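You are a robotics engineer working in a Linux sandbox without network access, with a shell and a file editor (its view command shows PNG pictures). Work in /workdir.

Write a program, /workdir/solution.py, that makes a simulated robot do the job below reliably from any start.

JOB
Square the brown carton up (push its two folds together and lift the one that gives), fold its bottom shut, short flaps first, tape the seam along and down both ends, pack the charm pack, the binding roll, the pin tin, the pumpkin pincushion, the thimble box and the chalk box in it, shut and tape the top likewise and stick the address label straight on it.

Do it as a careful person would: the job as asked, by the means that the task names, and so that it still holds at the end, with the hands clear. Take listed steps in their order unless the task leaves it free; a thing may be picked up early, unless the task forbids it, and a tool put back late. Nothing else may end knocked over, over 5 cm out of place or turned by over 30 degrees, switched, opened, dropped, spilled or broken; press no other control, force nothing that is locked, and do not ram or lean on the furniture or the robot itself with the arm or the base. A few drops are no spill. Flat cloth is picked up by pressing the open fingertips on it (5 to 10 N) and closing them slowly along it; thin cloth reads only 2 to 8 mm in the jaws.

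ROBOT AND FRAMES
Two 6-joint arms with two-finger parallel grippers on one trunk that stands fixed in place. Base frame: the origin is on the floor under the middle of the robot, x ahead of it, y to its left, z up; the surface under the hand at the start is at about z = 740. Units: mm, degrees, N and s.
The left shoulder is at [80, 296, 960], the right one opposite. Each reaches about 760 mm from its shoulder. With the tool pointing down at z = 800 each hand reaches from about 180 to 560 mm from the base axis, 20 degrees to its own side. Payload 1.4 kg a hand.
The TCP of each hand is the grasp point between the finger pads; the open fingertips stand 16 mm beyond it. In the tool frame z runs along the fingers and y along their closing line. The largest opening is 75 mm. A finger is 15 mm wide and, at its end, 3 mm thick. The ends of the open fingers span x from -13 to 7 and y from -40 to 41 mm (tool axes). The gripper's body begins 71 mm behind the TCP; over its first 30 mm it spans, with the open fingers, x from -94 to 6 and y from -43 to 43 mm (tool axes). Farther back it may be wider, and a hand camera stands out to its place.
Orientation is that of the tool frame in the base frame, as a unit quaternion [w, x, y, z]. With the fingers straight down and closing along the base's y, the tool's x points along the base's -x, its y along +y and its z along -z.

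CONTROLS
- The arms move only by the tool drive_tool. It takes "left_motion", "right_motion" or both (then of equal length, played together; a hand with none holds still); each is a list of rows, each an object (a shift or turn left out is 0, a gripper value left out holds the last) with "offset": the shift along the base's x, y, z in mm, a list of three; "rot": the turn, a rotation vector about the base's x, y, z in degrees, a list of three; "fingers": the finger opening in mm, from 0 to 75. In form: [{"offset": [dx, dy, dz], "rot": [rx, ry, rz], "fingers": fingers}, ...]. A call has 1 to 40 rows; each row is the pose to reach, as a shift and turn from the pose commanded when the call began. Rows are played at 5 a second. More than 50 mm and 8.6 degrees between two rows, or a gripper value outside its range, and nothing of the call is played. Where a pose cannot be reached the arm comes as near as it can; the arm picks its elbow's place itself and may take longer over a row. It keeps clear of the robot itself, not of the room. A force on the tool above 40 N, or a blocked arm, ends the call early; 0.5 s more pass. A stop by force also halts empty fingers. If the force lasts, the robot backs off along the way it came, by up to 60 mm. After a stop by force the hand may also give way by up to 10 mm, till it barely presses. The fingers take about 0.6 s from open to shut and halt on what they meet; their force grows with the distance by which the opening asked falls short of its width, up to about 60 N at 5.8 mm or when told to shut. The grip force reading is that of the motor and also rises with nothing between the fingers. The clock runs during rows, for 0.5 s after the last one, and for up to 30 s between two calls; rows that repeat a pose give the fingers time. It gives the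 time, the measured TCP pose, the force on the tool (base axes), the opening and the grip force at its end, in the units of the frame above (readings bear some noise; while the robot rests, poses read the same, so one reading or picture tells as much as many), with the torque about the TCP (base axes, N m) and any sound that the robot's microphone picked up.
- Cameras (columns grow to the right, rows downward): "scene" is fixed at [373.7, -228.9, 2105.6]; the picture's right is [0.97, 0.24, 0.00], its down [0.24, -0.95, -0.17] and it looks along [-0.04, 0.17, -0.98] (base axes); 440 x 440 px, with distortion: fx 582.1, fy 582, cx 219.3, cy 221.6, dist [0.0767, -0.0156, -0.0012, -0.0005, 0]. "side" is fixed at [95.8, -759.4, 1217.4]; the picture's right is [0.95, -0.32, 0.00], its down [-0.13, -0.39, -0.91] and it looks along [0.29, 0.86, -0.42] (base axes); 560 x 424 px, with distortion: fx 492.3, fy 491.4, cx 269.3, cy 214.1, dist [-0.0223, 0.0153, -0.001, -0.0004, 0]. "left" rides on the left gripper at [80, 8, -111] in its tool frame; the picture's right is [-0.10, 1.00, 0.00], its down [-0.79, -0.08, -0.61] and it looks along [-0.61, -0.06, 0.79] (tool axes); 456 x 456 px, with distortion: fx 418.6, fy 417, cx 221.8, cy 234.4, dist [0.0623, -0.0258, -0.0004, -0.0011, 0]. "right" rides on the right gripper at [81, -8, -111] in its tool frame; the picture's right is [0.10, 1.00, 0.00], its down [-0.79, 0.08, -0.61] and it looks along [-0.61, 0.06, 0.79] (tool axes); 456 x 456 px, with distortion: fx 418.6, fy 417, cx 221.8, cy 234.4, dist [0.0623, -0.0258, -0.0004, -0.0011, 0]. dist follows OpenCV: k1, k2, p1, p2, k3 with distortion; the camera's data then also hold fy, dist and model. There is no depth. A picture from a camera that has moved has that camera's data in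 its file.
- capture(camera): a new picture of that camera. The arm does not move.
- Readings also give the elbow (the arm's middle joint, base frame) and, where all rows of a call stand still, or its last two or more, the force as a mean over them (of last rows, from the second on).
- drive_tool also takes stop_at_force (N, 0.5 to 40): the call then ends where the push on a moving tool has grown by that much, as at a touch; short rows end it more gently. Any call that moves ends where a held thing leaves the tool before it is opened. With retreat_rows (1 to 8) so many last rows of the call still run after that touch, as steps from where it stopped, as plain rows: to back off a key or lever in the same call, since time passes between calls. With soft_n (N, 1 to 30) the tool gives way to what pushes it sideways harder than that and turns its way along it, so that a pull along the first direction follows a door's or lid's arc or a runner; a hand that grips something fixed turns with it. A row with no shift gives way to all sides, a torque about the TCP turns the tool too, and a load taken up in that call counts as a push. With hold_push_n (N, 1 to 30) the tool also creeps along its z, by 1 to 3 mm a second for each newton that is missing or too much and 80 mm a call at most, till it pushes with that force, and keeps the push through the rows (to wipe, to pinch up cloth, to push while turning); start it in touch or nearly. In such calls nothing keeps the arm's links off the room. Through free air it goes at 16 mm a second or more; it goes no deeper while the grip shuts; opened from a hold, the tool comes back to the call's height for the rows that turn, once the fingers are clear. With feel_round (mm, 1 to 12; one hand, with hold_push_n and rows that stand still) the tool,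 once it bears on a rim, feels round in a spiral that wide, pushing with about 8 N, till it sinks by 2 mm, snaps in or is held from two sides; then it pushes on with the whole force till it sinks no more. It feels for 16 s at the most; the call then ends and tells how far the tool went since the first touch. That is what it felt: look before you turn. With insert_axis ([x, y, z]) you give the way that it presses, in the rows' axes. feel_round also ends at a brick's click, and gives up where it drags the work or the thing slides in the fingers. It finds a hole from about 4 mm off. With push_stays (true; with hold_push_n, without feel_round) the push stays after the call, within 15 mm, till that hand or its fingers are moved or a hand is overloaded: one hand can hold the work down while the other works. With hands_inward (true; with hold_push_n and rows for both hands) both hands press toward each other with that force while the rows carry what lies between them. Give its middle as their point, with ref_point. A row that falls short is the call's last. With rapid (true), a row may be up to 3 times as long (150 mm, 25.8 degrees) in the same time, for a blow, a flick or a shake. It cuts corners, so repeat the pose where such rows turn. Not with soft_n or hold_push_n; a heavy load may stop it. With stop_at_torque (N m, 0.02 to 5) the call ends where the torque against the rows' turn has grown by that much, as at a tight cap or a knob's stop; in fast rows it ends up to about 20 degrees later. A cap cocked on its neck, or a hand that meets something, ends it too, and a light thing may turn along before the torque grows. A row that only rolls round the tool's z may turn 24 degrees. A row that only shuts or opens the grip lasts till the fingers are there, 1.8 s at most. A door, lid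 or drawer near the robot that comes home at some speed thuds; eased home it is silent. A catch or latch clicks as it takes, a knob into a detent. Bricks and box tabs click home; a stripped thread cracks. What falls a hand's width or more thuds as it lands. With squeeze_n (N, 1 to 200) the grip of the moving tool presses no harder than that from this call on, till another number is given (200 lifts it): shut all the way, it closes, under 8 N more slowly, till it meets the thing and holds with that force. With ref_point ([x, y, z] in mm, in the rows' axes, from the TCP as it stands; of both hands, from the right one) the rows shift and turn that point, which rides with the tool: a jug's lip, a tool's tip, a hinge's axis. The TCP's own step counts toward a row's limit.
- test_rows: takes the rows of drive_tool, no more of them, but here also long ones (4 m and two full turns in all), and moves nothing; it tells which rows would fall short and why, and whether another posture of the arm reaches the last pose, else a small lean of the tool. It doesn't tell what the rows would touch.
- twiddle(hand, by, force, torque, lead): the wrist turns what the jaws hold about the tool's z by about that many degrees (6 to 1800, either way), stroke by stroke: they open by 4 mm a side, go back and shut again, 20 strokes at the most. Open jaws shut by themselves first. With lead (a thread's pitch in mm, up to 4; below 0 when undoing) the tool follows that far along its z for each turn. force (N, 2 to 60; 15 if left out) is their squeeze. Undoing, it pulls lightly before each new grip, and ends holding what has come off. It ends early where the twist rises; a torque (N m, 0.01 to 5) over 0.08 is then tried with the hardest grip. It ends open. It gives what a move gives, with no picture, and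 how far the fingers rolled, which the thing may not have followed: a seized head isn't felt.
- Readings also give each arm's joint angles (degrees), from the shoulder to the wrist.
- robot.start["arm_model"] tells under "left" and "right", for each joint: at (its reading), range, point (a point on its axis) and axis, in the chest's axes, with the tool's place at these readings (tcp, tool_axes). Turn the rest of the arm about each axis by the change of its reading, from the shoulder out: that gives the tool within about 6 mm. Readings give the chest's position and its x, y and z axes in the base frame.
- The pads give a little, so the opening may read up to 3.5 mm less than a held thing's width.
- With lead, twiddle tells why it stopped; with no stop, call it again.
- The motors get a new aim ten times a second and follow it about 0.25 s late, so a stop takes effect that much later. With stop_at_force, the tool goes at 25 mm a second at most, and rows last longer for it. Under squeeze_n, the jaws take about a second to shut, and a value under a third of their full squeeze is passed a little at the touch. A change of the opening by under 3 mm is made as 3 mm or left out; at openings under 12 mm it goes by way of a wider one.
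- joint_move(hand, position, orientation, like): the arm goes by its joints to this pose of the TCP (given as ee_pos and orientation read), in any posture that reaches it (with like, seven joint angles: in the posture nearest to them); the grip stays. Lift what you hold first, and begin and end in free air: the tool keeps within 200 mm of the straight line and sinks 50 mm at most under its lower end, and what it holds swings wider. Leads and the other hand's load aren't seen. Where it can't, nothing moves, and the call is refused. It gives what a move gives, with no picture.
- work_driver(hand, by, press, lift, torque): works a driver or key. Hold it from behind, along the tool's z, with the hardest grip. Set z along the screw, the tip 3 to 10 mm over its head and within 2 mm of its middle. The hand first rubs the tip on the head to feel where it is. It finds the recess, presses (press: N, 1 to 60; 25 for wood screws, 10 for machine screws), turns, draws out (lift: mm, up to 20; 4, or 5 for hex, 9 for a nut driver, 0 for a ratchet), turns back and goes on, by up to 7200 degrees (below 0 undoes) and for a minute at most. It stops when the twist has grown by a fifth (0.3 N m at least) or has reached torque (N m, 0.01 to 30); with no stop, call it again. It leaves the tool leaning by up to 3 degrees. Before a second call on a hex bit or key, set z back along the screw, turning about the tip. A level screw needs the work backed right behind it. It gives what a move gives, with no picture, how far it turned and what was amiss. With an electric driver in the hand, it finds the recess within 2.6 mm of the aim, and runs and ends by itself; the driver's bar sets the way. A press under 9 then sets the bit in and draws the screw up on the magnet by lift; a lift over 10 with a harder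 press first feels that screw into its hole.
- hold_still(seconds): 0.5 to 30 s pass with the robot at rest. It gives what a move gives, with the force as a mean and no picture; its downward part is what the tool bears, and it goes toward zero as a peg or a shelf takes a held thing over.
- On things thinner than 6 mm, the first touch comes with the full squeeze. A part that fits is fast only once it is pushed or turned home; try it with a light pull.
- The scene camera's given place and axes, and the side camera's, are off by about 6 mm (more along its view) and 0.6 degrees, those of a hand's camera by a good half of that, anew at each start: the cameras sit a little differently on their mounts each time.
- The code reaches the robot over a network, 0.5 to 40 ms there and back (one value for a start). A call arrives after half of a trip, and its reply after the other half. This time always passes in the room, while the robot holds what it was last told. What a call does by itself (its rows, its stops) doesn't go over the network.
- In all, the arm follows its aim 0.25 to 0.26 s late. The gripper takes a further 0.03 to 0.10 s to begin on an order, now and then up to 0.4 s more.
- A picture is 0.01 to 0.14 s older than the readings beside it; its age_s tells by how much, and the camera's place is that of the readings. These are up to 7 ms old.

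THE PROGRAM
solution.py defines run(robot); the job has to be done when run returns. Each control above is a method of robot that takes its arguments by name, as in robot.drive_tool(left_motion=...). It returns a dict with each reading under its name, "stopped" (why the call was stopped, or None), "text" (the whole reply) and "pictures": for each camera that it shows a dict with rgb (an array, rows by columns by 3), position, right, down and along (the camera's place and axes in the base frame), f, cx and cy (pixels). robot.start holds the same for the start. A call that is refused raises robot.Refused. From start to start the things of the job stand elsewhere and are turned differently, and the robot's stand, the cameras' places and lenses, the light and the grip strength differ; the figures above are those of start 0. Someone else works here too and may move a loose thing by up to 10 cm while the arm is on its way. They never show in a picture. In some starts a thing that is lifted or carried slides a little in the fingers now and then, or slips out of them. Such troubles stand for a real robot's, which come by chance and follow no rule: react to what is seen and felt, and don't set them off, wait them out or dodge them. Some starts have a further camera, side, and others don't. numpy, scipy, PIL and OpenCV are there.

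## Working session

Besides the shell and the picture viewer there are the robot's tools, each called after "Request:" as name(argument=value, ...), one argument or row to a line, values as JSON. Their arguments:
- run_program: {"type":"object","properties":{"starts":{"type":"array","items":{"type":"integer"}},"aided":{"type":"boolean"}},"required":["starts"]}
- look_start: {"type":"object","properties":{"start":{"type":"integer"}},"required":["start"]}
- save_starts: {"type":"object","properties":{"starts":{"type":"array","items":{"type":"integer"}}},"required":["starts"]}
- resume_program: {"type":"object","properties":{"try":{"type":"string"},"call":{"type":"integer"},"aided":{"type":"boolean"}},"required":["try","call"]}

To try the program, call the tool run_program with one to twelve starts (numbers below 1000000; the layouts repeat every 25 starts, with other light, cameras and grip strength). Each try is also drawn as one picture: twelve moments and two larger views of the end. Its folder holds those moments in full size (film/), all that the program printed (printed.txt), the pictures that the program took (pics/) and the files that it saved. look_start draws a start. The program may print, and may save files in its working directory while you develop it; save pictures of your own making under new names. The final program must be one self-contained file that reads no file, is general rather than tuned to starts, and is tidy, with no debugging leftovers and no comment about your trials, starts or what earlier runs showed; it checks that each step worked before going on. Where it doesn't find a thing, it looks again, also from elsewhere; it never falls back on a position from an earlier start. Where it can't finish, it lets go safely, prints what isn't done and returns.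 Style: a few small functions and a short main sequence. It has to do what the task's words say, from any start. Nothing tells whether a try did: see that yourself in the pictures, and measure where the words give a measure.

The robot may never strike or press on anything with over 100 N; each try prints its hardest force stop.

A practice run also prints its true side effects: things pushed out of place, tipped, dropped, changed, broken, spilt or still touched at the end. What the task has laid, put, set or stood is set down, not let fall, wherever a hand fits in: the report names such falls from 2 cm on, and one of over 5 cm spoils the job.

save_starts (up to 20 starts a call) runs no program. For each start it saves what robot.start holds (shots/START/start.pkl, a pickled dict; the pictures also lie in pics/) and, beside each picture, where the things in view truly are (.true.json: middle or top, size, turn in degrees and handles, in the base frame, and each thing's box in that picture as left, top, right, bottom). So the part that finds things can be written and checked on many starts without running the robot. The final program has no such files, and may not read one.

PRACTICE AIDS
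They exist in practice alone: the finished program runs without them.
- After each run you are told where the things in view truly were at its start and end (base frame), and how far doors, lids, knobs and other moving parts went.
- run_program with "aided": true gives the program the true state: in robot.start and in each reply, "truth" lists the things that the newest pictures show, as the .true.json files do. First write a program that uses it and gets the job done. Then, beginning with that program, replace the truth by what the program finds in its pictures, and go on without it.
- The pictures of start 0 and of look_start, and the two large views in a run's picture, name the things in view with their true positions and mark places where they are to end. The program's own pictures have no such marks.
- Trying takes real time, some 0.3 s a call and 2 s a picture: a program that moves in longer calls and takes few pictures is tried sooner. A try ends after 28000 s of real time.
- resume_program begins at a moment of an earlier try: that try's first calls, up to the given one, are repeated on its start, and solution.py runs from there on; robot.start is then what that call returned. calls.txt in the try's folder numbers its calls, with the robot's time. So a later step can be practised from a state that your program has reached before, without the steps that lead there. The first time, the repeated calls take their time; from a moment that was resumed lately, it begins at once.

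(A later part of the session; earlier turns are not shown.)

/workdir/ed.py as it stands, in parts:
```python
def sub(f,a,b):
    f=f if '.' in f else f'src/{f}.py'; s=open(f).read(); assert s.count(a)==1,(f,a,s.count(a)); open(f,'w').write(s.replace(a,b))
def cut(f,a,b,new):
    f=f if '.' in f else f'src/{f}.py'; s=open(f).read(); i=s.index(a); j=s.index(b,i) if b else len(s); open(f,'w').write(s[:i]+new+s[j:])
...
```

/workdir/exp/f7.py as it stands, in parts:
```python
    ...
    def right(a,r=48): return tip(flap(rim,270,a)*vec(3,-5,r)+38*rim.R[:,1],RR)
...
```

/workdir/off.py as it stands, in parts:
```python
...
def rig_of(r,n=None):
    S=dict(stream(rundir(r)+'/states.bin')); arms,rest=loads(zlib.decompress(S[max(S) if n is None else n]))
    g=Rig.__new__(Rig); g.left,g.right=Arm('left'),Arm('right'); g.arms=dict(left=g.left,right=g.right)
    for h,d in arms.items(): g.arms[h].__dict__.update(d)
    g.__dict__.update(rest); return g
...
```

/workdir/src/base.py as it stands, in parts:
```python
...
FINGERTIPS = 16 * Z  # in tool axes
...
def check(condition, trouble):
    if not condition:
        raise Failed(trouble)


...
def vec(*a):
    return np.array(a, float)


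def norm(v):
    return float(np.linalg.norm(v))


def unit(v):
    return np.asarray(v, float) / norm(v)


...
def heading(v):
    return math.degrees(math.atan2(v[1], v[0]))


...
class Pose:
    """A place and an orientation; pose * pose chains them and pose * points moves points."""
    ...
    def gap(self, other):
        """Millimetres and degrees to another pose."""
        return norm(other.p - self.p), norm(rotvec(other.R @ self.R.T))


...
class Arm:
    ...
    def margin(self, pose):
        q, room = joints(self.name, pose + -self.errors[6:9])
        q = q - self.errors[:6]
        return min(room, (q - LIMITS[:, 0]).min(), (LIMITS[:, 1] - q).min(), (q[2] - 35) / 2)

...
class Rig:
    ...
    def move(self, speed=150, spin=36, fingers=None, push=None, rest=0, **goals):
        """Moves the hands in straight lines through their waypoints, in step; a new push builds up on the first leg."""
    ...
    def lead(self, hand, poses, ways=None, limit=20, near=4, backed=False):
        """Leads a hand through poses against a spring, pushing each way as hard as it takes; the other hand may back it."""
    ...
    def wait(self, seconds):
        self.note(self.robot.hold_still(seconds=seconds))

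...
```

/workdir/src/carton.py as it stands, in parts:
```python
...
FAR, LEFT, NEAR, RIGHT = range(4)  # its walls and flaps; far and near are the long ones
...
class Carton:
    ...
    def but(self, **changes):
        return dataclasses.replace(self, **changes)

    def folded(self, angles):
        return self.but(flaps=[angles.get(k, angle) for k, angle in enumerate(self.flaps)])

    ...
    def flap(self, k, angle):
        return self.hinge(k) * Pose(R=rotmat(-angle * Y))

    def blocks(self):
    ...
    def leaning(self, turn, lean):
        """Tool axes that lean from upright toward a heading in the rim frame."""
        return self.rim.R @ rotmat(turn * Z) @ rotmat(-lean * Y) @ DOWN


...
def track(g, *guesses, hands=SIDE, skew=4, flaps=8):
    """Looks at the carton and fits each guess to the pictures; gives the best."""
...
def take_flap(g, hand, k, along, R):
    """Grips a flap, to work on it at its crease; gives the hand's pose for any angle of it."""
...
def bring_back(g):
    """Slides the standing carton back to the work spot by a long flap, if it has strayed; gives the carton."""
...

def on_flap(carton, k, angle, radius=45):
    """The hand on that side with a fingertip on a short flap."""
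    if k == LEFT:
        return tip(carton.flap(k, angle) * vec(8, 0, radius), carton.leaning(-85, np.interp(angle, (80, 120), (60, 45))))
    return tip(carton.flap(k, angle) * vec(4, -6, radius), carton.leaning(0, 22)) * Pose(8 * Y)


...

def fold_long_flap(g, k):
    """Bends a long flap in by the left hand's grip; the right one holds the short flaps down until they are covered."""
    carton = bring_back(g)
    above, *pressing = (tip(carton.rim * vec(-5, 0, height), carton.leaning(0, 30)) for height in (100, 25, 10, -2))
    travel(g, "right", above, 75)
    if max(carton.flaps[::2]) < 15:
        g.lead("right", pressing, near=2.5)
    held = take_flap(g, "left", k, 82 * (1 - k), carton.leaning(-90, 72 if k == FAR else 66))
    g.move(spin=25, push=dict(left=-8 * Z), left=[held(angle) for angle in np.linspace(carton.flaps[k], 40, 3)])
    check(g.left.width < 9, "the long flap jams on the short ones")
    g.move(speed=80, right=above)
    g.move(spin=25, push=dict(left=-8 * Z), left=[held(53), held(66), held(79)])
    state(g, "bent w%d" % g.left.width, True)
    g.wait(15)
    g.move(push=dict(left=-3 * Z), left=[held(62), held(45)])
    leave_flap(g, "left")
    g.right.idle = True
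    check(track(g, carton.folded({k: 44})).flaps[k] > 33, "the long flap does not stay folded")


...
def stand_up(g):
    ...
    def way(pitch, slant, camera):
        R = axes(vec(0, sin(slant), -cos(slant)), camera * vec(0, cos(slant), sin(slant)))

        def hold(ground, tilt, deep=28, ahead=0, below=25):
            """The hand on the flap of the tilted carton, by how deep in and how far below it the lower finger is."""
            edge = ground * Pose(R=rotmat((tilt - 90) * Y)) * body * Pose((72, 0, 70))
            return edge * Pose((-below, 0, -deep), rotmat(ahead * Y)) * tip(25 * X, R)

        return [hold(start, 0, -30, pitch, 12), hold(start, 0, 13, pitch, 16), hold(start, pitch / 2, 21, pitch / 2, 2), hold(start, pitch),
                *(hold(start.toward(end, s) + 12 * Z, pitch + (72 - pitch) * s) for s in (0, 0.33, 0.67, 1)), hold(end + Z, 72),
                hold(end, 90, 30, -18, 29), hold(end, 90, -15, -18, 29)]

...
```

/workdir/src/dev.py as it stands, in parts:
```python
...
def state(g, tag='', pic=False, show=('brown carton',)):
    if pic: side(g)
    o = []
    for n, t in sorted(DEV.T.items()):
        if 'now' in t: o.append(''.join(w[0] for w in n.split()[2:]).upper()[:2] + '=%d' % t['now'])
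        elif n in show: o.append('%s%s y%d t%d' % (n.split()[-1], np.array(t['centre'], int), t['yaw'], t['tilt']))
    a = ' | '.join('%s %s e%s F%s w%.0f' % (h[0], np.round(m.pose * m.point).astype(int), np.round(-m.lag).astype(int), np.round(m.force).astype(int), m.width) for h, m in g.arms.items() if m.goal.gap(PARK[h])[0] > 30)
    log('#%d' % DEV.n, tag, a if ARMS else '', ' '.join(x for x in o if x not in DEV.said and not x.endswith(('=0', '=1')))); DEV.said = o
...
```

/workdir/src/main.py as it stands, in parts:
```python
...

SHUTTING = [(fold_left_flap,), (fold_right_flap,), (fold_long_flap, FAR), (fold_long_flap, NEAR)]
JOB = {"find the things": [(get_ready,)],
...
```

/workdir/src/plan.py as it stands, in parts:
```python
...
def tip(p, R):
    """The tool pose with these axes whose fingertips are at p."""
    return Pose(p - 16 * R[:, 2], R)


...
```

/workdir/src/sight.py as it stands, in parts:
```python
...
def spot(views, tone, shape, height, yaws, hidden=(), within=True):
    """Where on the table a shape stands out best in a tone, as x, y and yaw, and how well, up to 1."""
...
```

```bash
cd /workdir; ./lg stand_up 0 | head -30; ./lg stand_up 10 | head -20; ./lg stand_up 3 | head -12; cat off.py
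```

```text
== runs/079_start0/
STEP 160 stand_up
stand r 50 0 -1 2.7
#164 gripped carton[432 -12 816] y-91 t41 BB=-6 BW=89 LW=90 RW=90
#175 track [470 -75 861] yaw 28 err [-2.1 5 0 ] 0.0 skew -15 flaps [3 2 1 1] ['0.53', '0.26'] carton[402 -95 861] y-62 t90 BW=105 LW=74 RW=74
STEP 175 fold_left_flap
bring back 81.6 5.3 left 2 -82.0 22.3
#192 track [456 -134 861] yaw 36 err [-1.8 4.6 0 ] 0.8 skew -11 flaps [1 2 -1 2] ['0.47'] carton[393 -168 861] y-55 t90 LW=79 RW=79
 #231 drive_tool None ['left hand out of reach, approached as far as the arm can: row 3 (row 3: the arm would meet the other arm; short by 3.0 mm and 2.0 degrees)']
TROUBLE an arm was stopped
 #235 drive_tool None ['left hand out of reach, approached as far as the arm can: row 8 (row 8: the arm would meet the other arm; short by 6.0 mm and 0.0 degrees)']
 #238 drive_tool None ['right hand out of reach, approached as far as the arm can: row 3 (row 3: the arm would meet the other arm; short by 15.0 mm and 0.0 degrees)']
 #241 drive_tool None ['left hand out of reach, approached as far as the arm can: row 2 (row 2: the arm would meet the other arm; short by 7.0 mm and 0.0 degrees)']
 #242 drive_tool None ['left hand out of reach, approached as far as the arm can: row 1 (row 1: the arm would meet the other arm; short by 9.0 mm and 2.0 degrees)']
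STEP 242 fold_left_flap
bring back 22.1 2.5 left 2 -82.0 20.1
 #244 drive_tool None ['left hand out of reach, approached as far as the arm can: row 1 (row 1: the arm would meet the other arm; short by 14.0 mm and 2.0 degrees)']
TROUBLE an arm was stopped
#262 track [414 -130 861] yaw 47 err [-4.6 4.4 0 ] 0.4 skew -11 flaps [-0 5 -2 20] ['0.41'] carton[360 -177 861] y-43 t90 BB=-1 BW=100 FB=-1 LB=4 RB=19
STEP 262 tidy_up
gun [183.7 -481.3 353.3] 0.07 0.14
gun [319.5 -419.3 32.3] 0.39 0.46
shift gun r [379 -361] 12.0
gun [319.1 -420.1 32.3] 0.52 0.56
shift gun r [379 -361] 12.0
#283 took gun 
gun [378.9 -361.2 9.2] 0.58 0.51
== runs/079_start10/
STEP 155 stand_up
stand r 40 0 -1 14.4
#159 gripped carton[450 -134 809] y-92 t35 BB=-3 BW=90 LW=89 RW=89
#170 track [514 -152 861] yaw 29 err [-0.9 -0.6 0 ] 0.1 skew -4 flaps [2 -1 -0 17] ['0.41', '0.21'] carton[451 -184 861] y-61 t90 BW=92 LW=87 RW=87
STEP 170 fold_left_flap
bring back 80.6 1.9 left 2 -82.0 13.3
#187 track [466 -177 861] yaw 35 err [-0.9 -1.2 0 ] 0.0 skew -7 flaps [1 -3 1 6] ['0.42'] carton[406 -213 861] y-55 t90 BW=93 LW=86 RW=86
#235 crease carton[389 -246 863] y-43 t90 BB=-13 BW=111 FB=-1 LB=5 LW=68 RB=36 RW=68
#248 track [453 -192 861] yaw 44 err [-3.5 -0.7 0 ] -1.3 skew -15 flaps [0 122 1 17] ['0.41'] carton[393 -226 861] y-45 t90 BB=-1 BW=106 LW=73 RB=14 RW=73
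STEP 248 fold_right_flap
bring back 8.6 12.8 left 2 -82.0 37.3
#264 track [440 -197 861] yaw 28 err [-2.2 -2.2 0 ] -0.5 skew -14 flaps [-2 122 1 36] ['0.46'] carton[374 -217 861] y-62 t90 BW=100 LB=3 LW=79 RW=79
TROUBLE the left hand finds no hold on the carton
#282 track [438 -210 861] yaw 32 err [-1.7 -2.7 0 ] -0.7 skew -14 flaps [-2 124 1 29] ['0.44'] carton[373 -235 861] y-57 t90 LB=4
STEP 282 fold_right_flap
TROUBLE the left hand finds no hold on the carton
#303 track [439 -223 861] yaw 36 err [-1.1 -3.3 0 ] -0.5 skew -14 flaps [-2 124 2 22] ['0.40'] carton[376 -250 861] y-54 t90
STEP 303 tidy_up
gun [441.5 -476 374.1] 0.27 0.46
== runs/079_start3/
STEP 238 stand_up
stand r 30 -10 -1 18.8
#242 gripped carton[482 -150 801] y-94 t29 BW=89 LW=90 RW=90
#253 track [445 -195 861] yaw 30 err [-5.4 -2.1 0 ] -0.6 skew -2 flaps [-0 -0 3 8] ['0.37', '0.08'] carton[388 -228 861] y-59 t90 BW=91 LW=88 RW=88
STEP 253 fold_left_flap
#303 crease carton[374 -260 862] y-51 t90 BB=-9 BW=105 LB=3 LW=74 RB=37 RW=74
#316 track [432 -208 861] yaw 41 err [-7.2 0.8 0 ] 0.2 skew -13 flaps [-3 4 2 32] ['0.41'] carton[377 -244 861] y-49 t90 BB=-1 BW=102 LW=77 RB=15 RW=77
TROUBLE the left flap does not stay folded
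#329 track [433 -208 861] yaw 42 err [-6.9 0.6 0 ] 0.6 skew -13 flaps [-3 2 2 27] ['0.45'] 
STEP 329 fold_left_flap
bring back 20.0 10.7 left 2 -82.0 22.7
# offline access to the sources and to recorded views
import os,glob,sys
os.chdir('/workdir')
exec(''.join(open(f'src/{n}.py').read() for n in 'base plan sight things carton tape goods main dev'.split() if os.path.exists(f'src/{n}.py')))
def log(*a): pass
def stream(f):
    f=open(f,'rb')
    try:
        while 1: yield pickle.load(f)
    except (EOFError,pickle.UnpicklingError): pass
def rundir(r): return glob.glob(f'runs/{r}*')[0] if '_' not in r else r if r.startswith('runs') else f'runs/{r.replace("_","_start")}'
def views_of(r): return [loads(b) for b in stream(rundir(r)+'/views.bin')]
def rig_of(r,n=None):
    S=dict(stream(rundir(r)+'/states.bin')); arms,rest=loads(zlib.decompress(S[max(S) if n is None else n]))
    g=Rig.__new__(Rig); g.left,g.right=Arm('left'),Arm('right'); g.arms=dict(left=g.left,right=g.right)
    for h,d in arms.items(): g.arms[h].__dict__.update(d)
    g.__dict__.update(rest); return g
def montage(ims,cols,name='v/a.png',gamma=.7,scale=1):
    H=max(i.shape[0] for i in ims); W=max(i.shape[1] for i in ims); o=[]
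    for i in ims:
        if i.ndim==2: i=np.dstack([i]*3)
        z=np.zeros((H,W,3),'uint8'); z[:i.shape[0],:i.shape[1]]=255*(np.clip(i[:,:,::-1],0,255)/255)**gamma; o.append(z)
    while len(o)%cols: o.append(o[0]*0)
    im=np.vstack([np.hstack(o[i:i+cols]) for i in range(0,len(o),cols)])
    cv2.imwrite(name,im if scale==1 else cv2.resize(im,None,fx=scale,fy=scale,interpolation=cv2.INTER_AREA))
def pane_pics(views,tone,solids,hidden=(),size=200,n=4):
    P=sorted([Pane(v,tone,solids,hidden,30,.6) for v in views],key=lambda p:-p.sides(solids)[1,1]/max(p.zoom,1))[:n]; o=[]
    for p in P:
        h,w=p.tones.shape; H=p.low+np.round(vec(w,h)/p.zoom).astype(int)
        a=cv2.resize(p.view.rgb[p.low[1]:H[1],p.low[0]:H[0]],(w,h)); b=np.dstack([np.uint8(127+100*p.tones)]*3); f=size/max(h,w)
        c=cv2.resize(p.cover(solids),None,fx=f,fy=f); e=c>cv2.erode(c,disc(1))
        for i in(a,b): i=cv2.resize(i,None,fx=f,fy=f,interpolation=cv2.INTER_AREA); i[e]=(255,255,0) ; o.append(i)
    return o
def overlay(v,blocks,size=300,pad=30):
    P=v.pixels(np.concatenate(solids(blocks))); lo=np.clip(P.min(0)-pad*np.ptp(P,axis=0).max()/200,0,None).astype(int); hi=(P.max(0)+pad*np.ptp(P,axis=0).max()/200).astype(int)
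    a=v.rgb[lo[1]:hi[1],lo[0]:hi[0]]; f=size/max(a.shape[:2]); a=cv2.resize(a,None,fx=f,fy=f)
    for b in blocks:
        Q=np.int32(((v.pixels(b.corners)-lo+.5)*f-.5)*16); cv2.polylines(a,[cv2.convexHull(Q)],1,(255,255,0),1,cv2.LINE_AA,4)
    return a
```

```bash
cd /workdir; ls runs/079_start10 runs/079_start10/film; sed -n 150,172p runs/079_start10/calls.txt; ls runs/079_start10/pics | sed -n 1,200p | tr '\n' ' ' | cut -c1-2500; python3 - <<'E'
exec(open('/workdir/off.py').read())
for r,a,b in (('079_10',155,165),('079_0',160,170),('079_3',238,248)):
    print(r)
    for n in range(a,b):
        g=rig_of(r,n); m=g.right
        print(n, np.round(m.pose*m.point), np.round(-m.lag), np.round(m.force), round(m.width), np.round(g.spot.p), round(heading(g.spot.R[:,0])), np.round(g.carton.rim.p))
E
```

```text
runs/079_start10:
calls.txt
film
film.png
log.txt
pics
printed.txt
solution.py
states.bin
views.bin

runs/079_start10/film:
00_0s.png
01_34s.png
02_73s.png
03_121s.png
04_154s.png
05_212s.png
06_269s.png
07_332s.png
08_440s.png
09_532s.png
10_575s.png
11_605s.png
150 288.3 s drive_tool
151 290.1 s drive_tool
152 292.0 s drive_tool
153 293.2 s drive_tool
154 294.7 s drive_tool
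155 296.2 s drive_tool
156 301.4 s drive_tool
157 306.4 s drive_tool
158 309.7 s drive_tool
159 309.7 s capture
160 312.9 s drive_tool
161 314.4 s drive_tool
162 317.6 s drive_tool
163 322.4 s drive_tool
164 323.5 s hold_still
165 323.5 s capture
166 328.5 s drive_tool
167 330.7 s drive_tool
168 331.7 s hold_still
169 331.7 s capture
170 331.8 s capture
171 337.9 s drive_tool
172 345.2 s drive_tool
000_left.json 000_left.png 000_right.json 000_right.png 000_scene.json 000_scene.png 000_side.json 000_side.png 002_scene.json 002_scene.png 005_left.json 005_left.png 008_right.json 008_right.png 011_left.json 011_left.png 013_right.json 013_right.png 017_left.json 017_left.png 019_right.json 019_right.png 023_left.json 023_left.png 025_right.json 025_right.png 029_left.json 029_left.png 031_right.json 031_right.png 035_left.json 035_left.png 037_right.json 037_right.png 041_left.json 041_left.png 043_right.json 043_right.png 047_left.json 047_left.png 049_right.json 049_right.png 078_left.json 078_left.png 081_right.json 081_right.png 082_scene.json 082_scene.png 086_scene.json 086_scene.png 088_left.json 088_left.png 102_left.json 102_left.png 106_right.json 106_right.png 107_scene.json 107_scene.png 120_left.json 120_left.png 123_right.json 123_right.png 124_scene.json 124_scene.png 134_side.json 134_side.png 143_right.json 143_right.png 144_scene.json 144_scene.png 151_side.json 151_side.png 157_side.json 157_side.png 161_left.json 161_left.png 165_right.json 165_right.png 166_scene.json 166_scene.png 170_scene.json 170_scene.png 172_right.json 172_right.png 186_side.json 186_side.png 193_left.json 193_left.png 198_right.json 198_right.png 199_scene.json 199_scene.png 212_left.json 212_left.png 217_right.json 217_right.png 218_scene.json 218_scene.png 269_side.json 269_side.png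 277_left.json 277_left.png 282_right.json 282_right.png 283_scene.json 283_scene.png 296_left.json 296_left.png 299_right.json 299_right.png 300_scene.json 300_scene.png 314_left.json 314_left.png 318_right.json 318_right.png 319_scene.json 319_scene.png 336_left.json 336_left.png 340_right.json 340_right.png 341_scene.json 341_scene.png 344_right.json 344_right.png 345_scene.json 345_scene.png 
079_10
155 [ 408. -546.  819.] [-1.  1. -5.] [ 5. -2. -0.] 46 [ 444. -192.  740.] 31 [ 342. -135.  814.]
156 [ 259. -130.  895.] [1. 3. 2.] [-1.  1.  2.] 50 [ 444. -192.  740.] 31 [ 342. -135.  814.]
157 [ 442. -135.  989.] [-2.  1. -1.] [-1. -1. -0.] 50 [ 444. -192.  740.] 31 [ 342. -135.  814.]
158 [ 445. -135.  989.] [ 1.  2. -0.] [ 0. -0.  0.] 3 [ 444. -192.  740.] 31 [ 342. -135.  814.]
159 [ 445. -135.  989.] [ 1.  2. -0.] [ 0. -0.  0.] 3 [ 444. -192.  740.] 31 [ 342. -135.  814.]
160 [ 457. -184. 1007.] [14.  9. 18.] [2. 1. 2.] 3 [ 444. -192.  740.] 31 [ 342. -135.  814.]
161 [ 444. -190.  991.] [1. 2. 1.] [-1.  0. -0.] 35 [ 444. -192.  740.] 31 [ 342. -135.  814.]
162 [ 502. -158. 1005.] [ 1. -1.  0.] [-2. -1. -1.] 35 [ 444. -192.  740.] 31 [ 444. -192.  912.]
163 [ 502. -158. 1005.] [ 1. -0.  1.] [ 0.  0. -1.] 35 [ 444. -192.  740.] 31 [ 444. -192.  912.]
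164 [ 502. -158. 1005.] [ 1. -0.  0.] [-1. -1. -0.] 35 [ 444. -192.  740.] 31 [ 444. -192.  912.]
079_0
160 [ 264. -474.  823.] [-0.  1. -1.] [ 0.  1. -0.] 46 [ 444. -152.  740.] 33 [296. -12. 814.]
161 [216. -11. 895.] [1. 2. 5.] [0. 1. 0.] 50 [ 444. -152.  740.] 33 [296. -12. 814.]
162 [441. -11. 999.] [-1. -0.  1.] [-1. -1. -1.] 50 [ 444. -152.  740.] 33 [296. -12. 814.]
163 [ 445.  -10. 1001.] [3. 0. 3.] [2. 0. 0.] 3 [ 444. -152.  740.] 33 [296. -12. 814.]
164 [ 445.  -10. 1001.] [3. 0. 3.] [2. 0. 0.] 3 [ 444. -152.  740.] 33 [296. -12. 814.]
165 [ 455. -143. 1003.] [12.  9. 13.] [2. 1. 2.] 3 [ 444. -152.  740.] 33 [296. -12. 814.]
166 [ 446. -148.  995.] [3. 4. 5.] [0. 1. 0.] 35 [ 444. -152.  740.] 33 [296. -12. 814.]
167 [ 500. -115. 1005.] [0. 0. 0.] [-1. -1. -2.] 35 [ 444. -152.  740.] 33 [ 444. -152.  912.]
168 [ 500. -115. 1005.] [0. 0. 0.] [-2. -1. -1.] 35 [ 444. -152.  740.] 33 [ 444. -152.  912.]
169 [ 500. -115. 1005.] [0. 0. 0.] [-1. -1. -1.] 35 [ 444. -152.  740.] 33 [ 444. -152.  912.]
079_3
238 [ 459. -571.  819.] [ 1.  3. -5.] [ 0. -0. -1.] 46 [ 444. -192.  740.] 31 [ 411. -146.  814.]
239 [ 324. -140.  898.] [0. 2. 3.] [0. 1. 2.] 50 [ 444. -192.  740.] 31 [ 411. -146.  814.]
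240 [ 469. -149.  973.] [-2.  0. -0.] [-2. -1. -0.] 50 [ 444. -192.  740.] 31 [ 411. -146.  814.]
241 [ 469. -149.  971.] [-2.  1. -3.] [ 0. -1.  0.] 3 [ 444. -192.  740.] 31 [ 411. -146.  814.]
242 [ 469. -149.  971.] [-2.  1. -3.] [ 0. -1.  0.] 3 [ 444. -192.  740.] 31 [ 411. -146.  814.]
243 [ 443. -192.  990.] [0. 0. 1.] [-4. -1. -3.] 3 [ 444. -192.  740.] 31 [ 411. -146.  814.]
244 [ 443. -192.  990.] [1. 0. 1.] [-0. -0.  0.] 35 [ 444. -192.  740.] 31 [ 411. -146.  814.]
245 [ 501. -159. 1005.] [ 0. -2.  1.] [-0. -0. -1.] 35 [ 444. -192.  740.] 31 [ 444. -192.  912.]
246 [ 501. -159. 1005.] [ 0. -1.  1.] [-0. -1. -0.] 35 [ 444. -192.  740.] 31 [ 444. -192.  912.]
247 [ 501. -159. 1005.] [ 0. -1.  1.] [-1. -2. -0.] 35 [ 444. -192.  740.] 31 [ 444. -192.  912.]
```

```bash
cd /workdir; ls runs/079_start0/pics | grep side.png | tr '\n' ' '; echo; ls runs/079_start3/pics | grep side.png | tr '\n' ' '; python3 - <<'E'
import cv2,numpy as np,glob
fs=['runs/079_start10/pics/157_side.png','runs/079_start10/pics/186_side.png']+sorted(glob.glob('runs/079_start0/pics/*_side.png'))[3:5]
o=[]
for f in fs:
    i=cv2.imread(f); i=(255*(i/255)**.7).astype('uint8'); cv2.putText(i,f[5:],(3,12),0,.4,(0,255,255)); o.append(cv2.resize(i,(560,424)))
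while len(o)%2:o.append(o[0]*0)
cv2.imwrite('v/a.png',np.vstack([np.hstack(o[i:i+2]) for i in range(0,len(o),2)]))
E
```

```text
000_side.png 139_side.png 157_side.png 163_side.png 192_side.png 
000_side.png 151_side.png 180_side.png 225_side.png 241_side.png 247_side.png 276_side.png 339_side.png 432_side.png 
```

View /workdir/v/a.png

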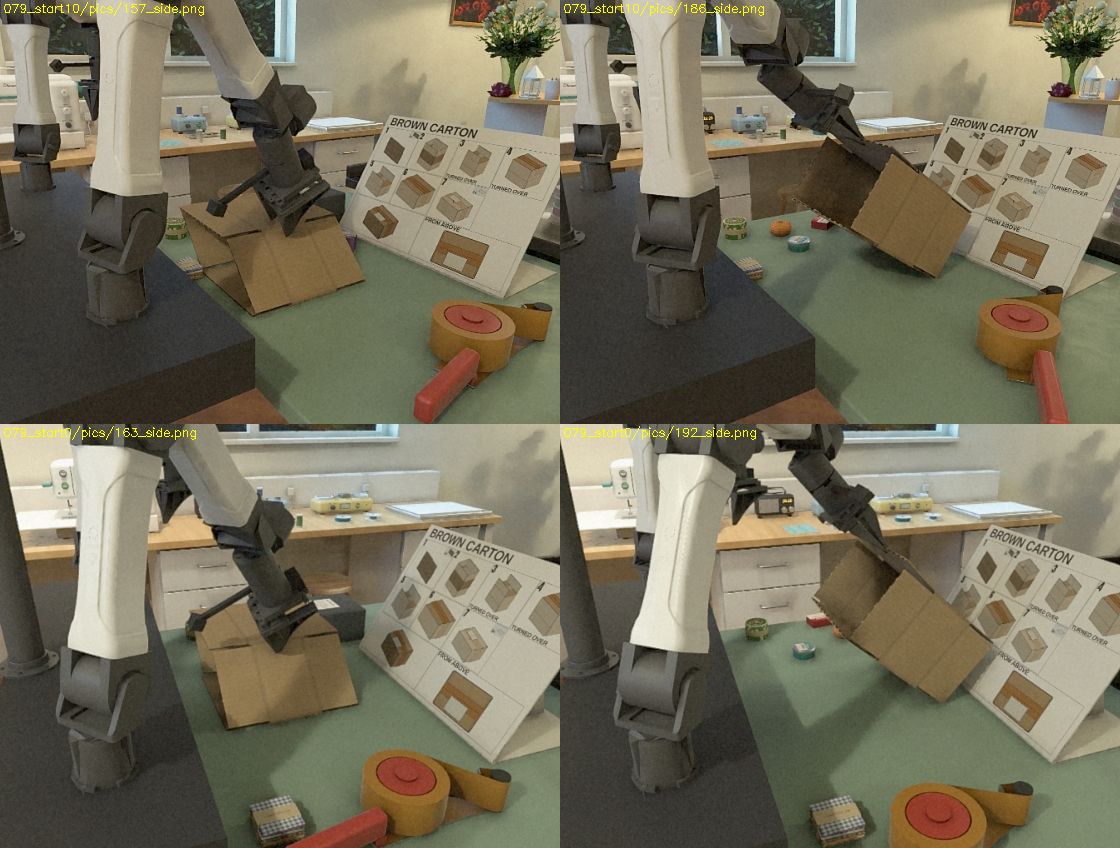

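```bash
cd /workdir; cat > /tmp/s1.py <<'E'
exec(open('/workdir/off.py').read())
g=rig_of('079_3',253); c=g.carton.but(skew=0,flaps=(0,0,0,0))
for k in (LEFT,RIGHT):
  s=2-k
  bl=[b for i,b in enumerate(c.blocks()) if i!=3*k+1]
  for a,t,w in ((0,0,45),(55,55,3),(60,60,3),(55,55,30),(75,40,30),(95,30,30),(118,30,30),(118,20,30),(118,10,30)):
    out=[]
    for lean in (10,15,20,25,30,35):
      o=[]
      for x in range(-40,21,4):
        R=c.flap(k,t).R@c.flap(k,0).R.T@c.leaning(0,lean)
        p=tip(c.flap(k,a)*vec(2,-s*x,48),R)*Pose(-s*w/2*Y)
        o.append((gap(g.right,p,w,bl),x,g.right.margin(p)))
      out.append('%d:%d@%d/%d'%(lean,*max(o)))
    print(k,a,t,w,*out)
E
python3 /tmp/s1.py; sed -n 1,60p dry.py
```

```text
1 0 0 45 10:42@-16/20 15:44@-8/26 20:44@-4/29 25:44@4/32 30:44@8/34 35:43@12/37
1 55 55 3 10:4@-20/1 15:12@-20/10 20:14@-20/19 25:14@-12/29 30:12@-8/27 35:9@-4/27
1 60 60 3 10:-4@16/-6 15:0@-8/5 20:3@-16/15 25:3@-24/25 30:1@-12/23 35:0@-4/22
1 55 55 30 10:0@-16/1 15:6@-28/10 20:6@-20/19 25:4@-20/29 30:2@-16/27 35:0@-4/27
1 75 40 30 10:17@-32/14 15:17@-24/21 20:14@-20/29 25:12@-12/32 30:10@-8/35 35:7@-4/38
1 95 30 30 10:17@-32/23 15:15@-24/29 20:13@-20/32 25:11@-16/35 30:8@-12/38 35:6@-8/41
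1 118 30 30 10:3@-40/27 15:1@-32/32 20:0@-20/34 25:0@-28/38 30:0@-16/40 35:-2@-4/42
1 118 20 30 10:12@-36/31 15:10@-32/33 20:9@-24/36 25:5@-20/38 30:3@-16/41 35:2@-8/43
1 118 10 30 10:17@-32/32 15:16@-24/34 20:13@-20/36 25:11@-16/39 30:8@-12/41 35:6@-8/44
3 0 0 45 10:42@-16/14 15:44@-8/19 20:44@-4/22 25:44@4/25 30:44@8/28 35:43@12/31
3 55 55 3 10:17@-32/34 15:16@-24/36 20:14@-20/38 25:14@-12/41 30:12@-8/44 35:9@-4/39
3 60 60 3 10:8@-40/29 15:7@-32/31 20:5@-20/33 25:3@-24/36 30:1@-12/40 35:0@-4/36
3 55 55 30 10:9@-40/34 15:8@-32/35 20:6@-20/37 25:4@-20/40 30:2@-16/41 35:0@-4/38
3 75 40 30 10:17@-32/36 15:17@-24/38 20:14@-20/41 25:12@-12/43 30:10@-8/45 35:7@-4/43
3 95 30 30 10:17@-32/35 15:15@-24/37 20:13@-20/40 25:11@-16/42 30:8@-12/45 35:6@-8/44
3 118 30 30 10:3@-40/37 15:1@-32/39 20:0@-20/41 25:0@-28/45 30:0@-16/46 35:-2@-4/43
3 118 20 30 10:12@-36/35 15:10@-32/37 20:9@-24/39 25:5@-20/42 30:3@-16/44 35:2@-8/46
3 118 10 30 10:17@-32/32 15:16@-24/34 20:13@-20/36 25:11@-16/39 30:8@-12/41 35:6@-8/44
# dry run of exp steps on synthetic layouts: python3 dry.py 'code' layouts...
exec(open('/workdir/mock.py').read())
import traceback, multiprocessing
def log(*a):
    if a and not str(a[0]).startswith(('#','  #','roll','chose')): OUT.append((a[-1] if isinstance(a[-1],float) else 99,re.sub(r'\[ +','[',re.sub(r' +',' ',' '.join('%.0f'%x if isinstance(x,float) else str(x) for x in a))).replace('.','')))
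def fit(views,tone,shape,start,spread,hidden=(),grain=1): shape(start); return np.array(start,float),1.
def state(*a,**k): pass
View.mask=lambda v,g:0
_check=check
def check(c,t):
    if not c and ('room' in t or 'no hand' in t): _check(c,t)
def _finder(name,g,views): return note(g,name,g.frames[name])
def holds(*a): return True
FINDERS={n:functools.partial(_finder,n) for n in FINDERS}
if 'make_room' not in globals():
    def make_room(g,f): log('ROOM')
if os.path.exists('dry_extra.py'): exec(open('dry_extra.py').read())
def one(s):
    global OUT,PICS
    OUT=[]; PICS=[]; g,F,m=layout(s); g.frames=F; g.homes=dict(F); m.noisy=1; t0=time.time(); bad=''
    try: exec(sys.argv[1],globals(),dict(g=g,F=F,s=s))
    except Exception as e:
        tb=traceback.extract_tb(e.__traceback__)[2:]; bad='%s in %s'%(str(e)[:90],'>'.join(f.name+('' if isinstance(e,Failed) else ':%d'%f.lineno) for f in tb if f.name!='check')); PICS.append(draw(g,s))
    return s,bad,OUT,(m.t,m.calls,m.shots,time.time()-t0),PICS
ims=[]; said=set(); T=[]; L=[int(a) for a in sys.argv[2:] if a!='v']; line=''
for s,bad,out,t,p in multiprocessing.Pool(2).imap(one,L or range(25)):
    ims+=p; T.append(t); low=min(out+[(99,'')])
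    if 'v' in sys.argv: print(s,'; '.join(k for k,_ in itertools.groupby(o for _,o in out)),bad)
    elif bad: print(s,'FAILED','same' if bad in said else bad,out[-1][1] if out and bad not in said else ''); said.add(bad)
    elif low[0]<1: line+='%d: %s | '%(s,low[1])
print('low:',line); print('max s/calls/pics/cpu',np.max(T,0).astype(int))
if ims: montage(ims[:12],4,gamma=1)
```

```bash
cd /workdir; cat ed.py; python3 - <<'E'
from ed import *
sub('carton','+ 12 * Z, pitch + (72 - pitch) * s)','+ 32 * Z, pitch + (72 - pitch) * s)')
cut('carton','def on_flap(','def fold_long_flap(','''def fold_short_flap(g, k):
    """Bends a short flap in by the right hand's grip, then pushes it past level with the upper finger till its crease has set."""
    carton, s = bring_back(g), 2 - k
    held = take_flap(g, "right", k, 20 * s, carton.leaning(carton.skew, 20))

    def pressing(angle):
        R = held(np.interp(angle, (52, 75, 118), (52, 40, 18))).R
        return tip(carton.flap(k, angle) * vec(2, 20 * s, 47), R) * Pose(-16 * s * Y)

    g.move(spin=25, push=dict(right=-3 * Z), right=[held(angle) for angle in np.linspace(carton.flaps[k], 52, 4)])
    g.right.point = FINGERTIPS + 16 * s * Y
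    g.move(push=dict(right=-7 * Z), right=held(52))
    state(g, "bent", True)
    g.move(push=dict(right=-7 * Z), fingers=dict(right=32), right=pressing(55))
    state(g, "opened", True)
    for angle in (68, 81, 94, 106, 118, 118):
        g.lead("right", [pressing(angle)], [-unit(carton.flap(k, angle).R[:, 0] + 2 * Z)])
        state(g, "crease %d %.0f" % (angle, norm(g.right.push)), True)
    g.wait(10)
    state(g, "set", True)
    g.move(speed=60, right=[pressing(112), pressing(85), pressing(85) + 75 * Z])
    g.right.point = FINGERTIPS
    check(track(g, carton.folded({k: 84}), carton.folded({k: 25})).flaps[k] > 75, "the short flap does not stay folded")


''')
sub('main','[(fold_left_flap,), (fold_right_flap,), ','[(fold_short_flap, LEFT), (fold_short_flap, RIGHT), ')
E
exp/go 'globals().update(ARMS=True); steps(g,5,6,tries=False)' @079_3:253
```

```text
def sub(f,a,b):
    f=f if '.' in f else f'src/{f}.py'; s=open(f).read(); assert s.count(a)==1,(f,a,s.count(a)); open(f,'w').write(s.replace(a,b))
def cut(f,a,b,new):
    f=f if '.' in f else f'src/{f}.py'; s=open(f).read(); i=s.index(a); j=s.index(b,i) if b else len(s); open(f,'w').write(s[:i]+new+s[j:])
def add(f,new): open(f'src/{f}.py','a').write(new)
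runs/079_start3
```

Request:
resume_program(
  try="079_start3",
  call=253,
  aided=true,
)

```text
start 3: the program ran to its end; ended at 591 s after 42 calls; force stops 0; side effects: none; picture: runs/080_start3/film.png
truly, at the start (base frame, mm): brown carton middle [498.0, -175.0, 742.0], turned -90.0 degrees; charm pack middle [384.0, 23.0, 752.0], turned -13.0 degrees; brown carton inside top [453.0, -175.0, 813.0], turned -90.0 degrees; binding roll middle [478.0, 148.0, 759.0], turned -145.0 degrees; pin tin middle [574.0, -16.0, 750.0], turned -160.0 degrees; pumpkin pincushion middle [458.0, -25.0, 756.0], turned -83.0 degrees; thimble box middle [363.0, 166.0, 756.0], turned 77.0 degrees; chalk box middle [592.0, 70.0, 750.0], turned 57.0 degrees; address label middle [681.0, 55.0, 815.0], turned -90.0 degrees; brown carton front bottom flap middle [412.0, -175.0, 742.0], turned to 0.0 degrees (shut 90.0, open 0.0); brown carton left bottom flap middle [416.0, -145.0, 748.0], turned to 0.0 degrees (shut 90.0, open 0.0); brown carton back bottom flap middle [412.0, -315.0, 751.0], turned to 0.0 degrees (shut 90.0, open 0.0); brown carton right bottom flap middle [415.0, -345.0, 744.0], turned to -0.0 degrees (shut 90.0, open 0.0); brown carton left wall middle [498.0, -145.0, 748.0], turned to 2.0 degrees (shut 90.0, open 0.0); brown carton back wall middle [498.0, -315.0, 751.0], turned to 178.0 degrees (shut 90.0, open 0.0); brown carton right wall middle [498.0, -345.0, 744.0], turned to 2.0 degrees (shut 90.0, open 0.0)
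truly, at the end (base frame, mm): brown carton middle [383.0, -210.0, 861.0], turned -66.0 degrees; charm pack middle [384.0, 23.0, 752.0], turned -13.0 degrees; brown carton inside top [448.0, -180.0, 906.0], turned -66.0 degrees; binding roll middle [478.0, 148.0, 759.0], turned -145.0 degrees; pin tin middle [324.0, -37.0, 750.0], turned -159.0 degrees; pumpkin pincushion middle [399.0, 114.0, 756.0], turned -47.0 degrees; thimble box middle [363.0, 166.0, 756.0], turned 77.0 degrees; chalk box middle [592.0, 70.0, 750.0], turned 57.0 degrees; address label middle [681.0, 55.0, 815.0], turned -90.0 degrees; brown carton front bottom flap middle [382.0, -210.0, 948.0], turned to -1.5 degrees (shut 90.0, open 0.0); brown carton right bottom flap middle [491.0, -276.0, 944.0], turned to 0.0 degrees (shut 90.0, open 0.0); brown carton left bottom flap middle [420.0, -121.0, 921.0], turned to 69.7 degrees (shut 90.0, open 0.0); brown carton right wall middle [491.0, -275.0, 861.0], turned to 87.8 degrees (shut 90.0, open 0.0); brown carton back bottom flap middle [516.0, -156.0, 948.0], turned to 0.5 degrees (shut 90.0, open 0.0); brown carton left wall middle [407.0, -90.0, 861.0], turned to 87.8 degrees (shut 90.0, open 0.0); brown carton front top flap middle [383.0, -210.0, 775.0], turned to 0.6 degrees (shut 90.0, open 0.0)
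truly, parts that move: brown carton front bottom flap turns from 90 (shut) to 0 (open) degrees: 0 at the start, -1.6 to 0.7 on the way, -1.5 at the end; brown carton left bottom flap turns from 90 (shut) to 0 (open) degrees: 0 at the start, -0.9 to 133.6 on the way, 69.7 at the end; brown carton back bottom flap turns from 90 (shut) to 0 (open) degrees: 0 at the start, -0.1 to 0.5 on the way, 0.5 at the end; brown carton right bottom flap turns from 90 (shut) to 0 (open) degrees: -0 at the start, -0 to -0 on the way, 0 at the end; brown carton left wall turns from 90 (shut) to 0 (open) degrees: 2 at the start, 2 to 103.9 on the way, 87.8 at the end; brown carton back wall turns from 90 (shut) to 0 (open) degrees: 178 at the start, 45 to 178 on the way, 92.2 at the end; brown carton right wall turns from 90 (shut) to 0 (open) degrees: 2 at the start, 2 to 135 on the way, 87.8 at the end; brown carton left top flap turns from 90 (shut) to 0 (open) degrees: 0 at the start, 0 to 2.3 on the way, 1.3 at the end
```

```bash
cd /workdir; ./lg
```

```text
== runs/080_start3/
#260 bent r [390 -140 950] e[1 0 1] F[0 1 7] w3 carton[389 -232 861] y-59 t90 BW=91 LB=51 LW=88
#262 opened r [390 -147 934] e[-4 3 -3] F[-1 3 6] w32 BW=93 LB=52 LW=86
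#264 crease 68 7 r [391 -151 931] e[-5 4 3] F[0 2 7] w32 LB=60
#270 crease 81 2 r [393 -156 917] e[-5 1 0] F[3 0 3] w32 carton[389 -235 861] y-60 t90 BW=92 FB=-1 LB=83 LW=87
#273 crease 94 4 r [393 -157 910] e[-5 1 4] F[-1 0 5] w32 LB=93
#279 crease 106 0 r [396 -159 896] e[-2 -2 -1] F[-1 0 0] w32 carton[384 -213 861] y-65 t90 LB=106 RW=87
#281 crease 118 0 r [396 -155 891] e[0 -1 3] F[0 -1 2] w32 carton[384 -212 861] y-65 t90 LB=111
#283 crease 118 0 r [396 -155 891] e[0 -1 3] F[1 -2 2] w32 
#285 set r [396 -155 891] e[0 -1 3] F[1 0 2] w32 
#294 track [445 -185 861] yaw 26 err [-4.2 -2.1 0 ] 1.8 skew -4 flaps [9 64 49 5] ['0.29', '0.24'] r [278 -275 1027] e[0 -1 1] F[1 0 0] w75 carton[383 -210 861] y-66 t90 LB=69
FAILED the short flap does not stay folded
END 295
```

```bash
cd /workdir; ./st 080_3 258 285; ./crop '*side' 170 40 260 260 1.1 4 0
```

```text
258 [-20 77 39] e[1 0 2] P[0 0 -3] F[-1 1 3] w2
259 [-20 76 38] e[1 -1 1] P[0 0 -7] F[0 1 7] w2
260 [-20 76 38] e[1 -1 1] P[0 0 -7] F[0 1 7] w2
261 [-24 70 22] e[-2 5 -3] P[0 0 -7] F[1 3 6] w32
262 [-24 70 22] e[-2 5 -3] P[0 0 -7] F[1 3 6] w32
263 [-24 66 19] e[-3 6 3] P[0 -1 -7] F[1 2 7] w32
264 [-24 66 19] e[-3 6 3] P[0 -1 -7] F[1 2 7] w32
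265 [-24 64 14] e[-3 8 9] P[0 0 -7] F[0 0 8] w32
266 [-28 59 -2] e[-6 3 -8] P[0 -1 -10] F[3 2 6] w32
267 [-28 59 -3] e[-7 2 -9] P[0 0 -8] F[0 2 5] w32
268 [-27 59 -2] e[-6 3 -7] P[0 0 -4] F[0 1 2] w32
269 [-25 60 5] e[-4 4 0] P[0 0 -2] F[2 -2 3] w32
270 [-25 60 5] e[-4 4 0] P[0 0 -2] F[2 -2 3] w32
271 [-25 61 0] e[-4 5 6] P[0 0 -2] F[1 -1 3] w32
272 [-25 60 -2] e[-4 4 4] P[0 0 -4] F[-1 0 5] w32
273 [-25 60 -2] e[-4 4 4] P[0 0 -4] F[-1 0 5] w32
274 [-25 66 -3] e[-3 9 12] P[0 0 -4] F[-1 -1 8] w33
275 [-25 66 -8] e[-3 9 7] P[0 1 -9] F[0 -1 12] w34
276 [-40 52 -39] e[-19 -5 -24] P[0 1 -12] F[3 -1 3] w31
277 [-27 56 -20] e[-5 -1 -5] P[0 0 -2] F[1 -1 1] w31
278 [-24 57 -16] e[-3 0 -1] P[0 0 0] F[-1 0 0] w31
279 [-24 57 -16] e[-3 0 -1] P[0 0 0] F[-1 0 0] w31
280 [-22 59 -21] e[0 -1 3] P[0 0 0] F[0 -1 2] w31
281 [-22 59 -21] e[0 -1 3] P[0 0 0] F[0 -1 2] w31
282 [-22 59 -21] e[0 -1 3] P[0 0 0] F[0 -2 2] w31
283 [-22 59 -21] e[0 -1 3] P[0 0 0] F[0 -2 2] w31
284 [-22 59 -21] e[0 -1 3] P[0 0 0] F[1 0 2] w31
285 [-22 59 -21] e[0 -1 3] P[0 0 0] F[1 0 2] w31
```

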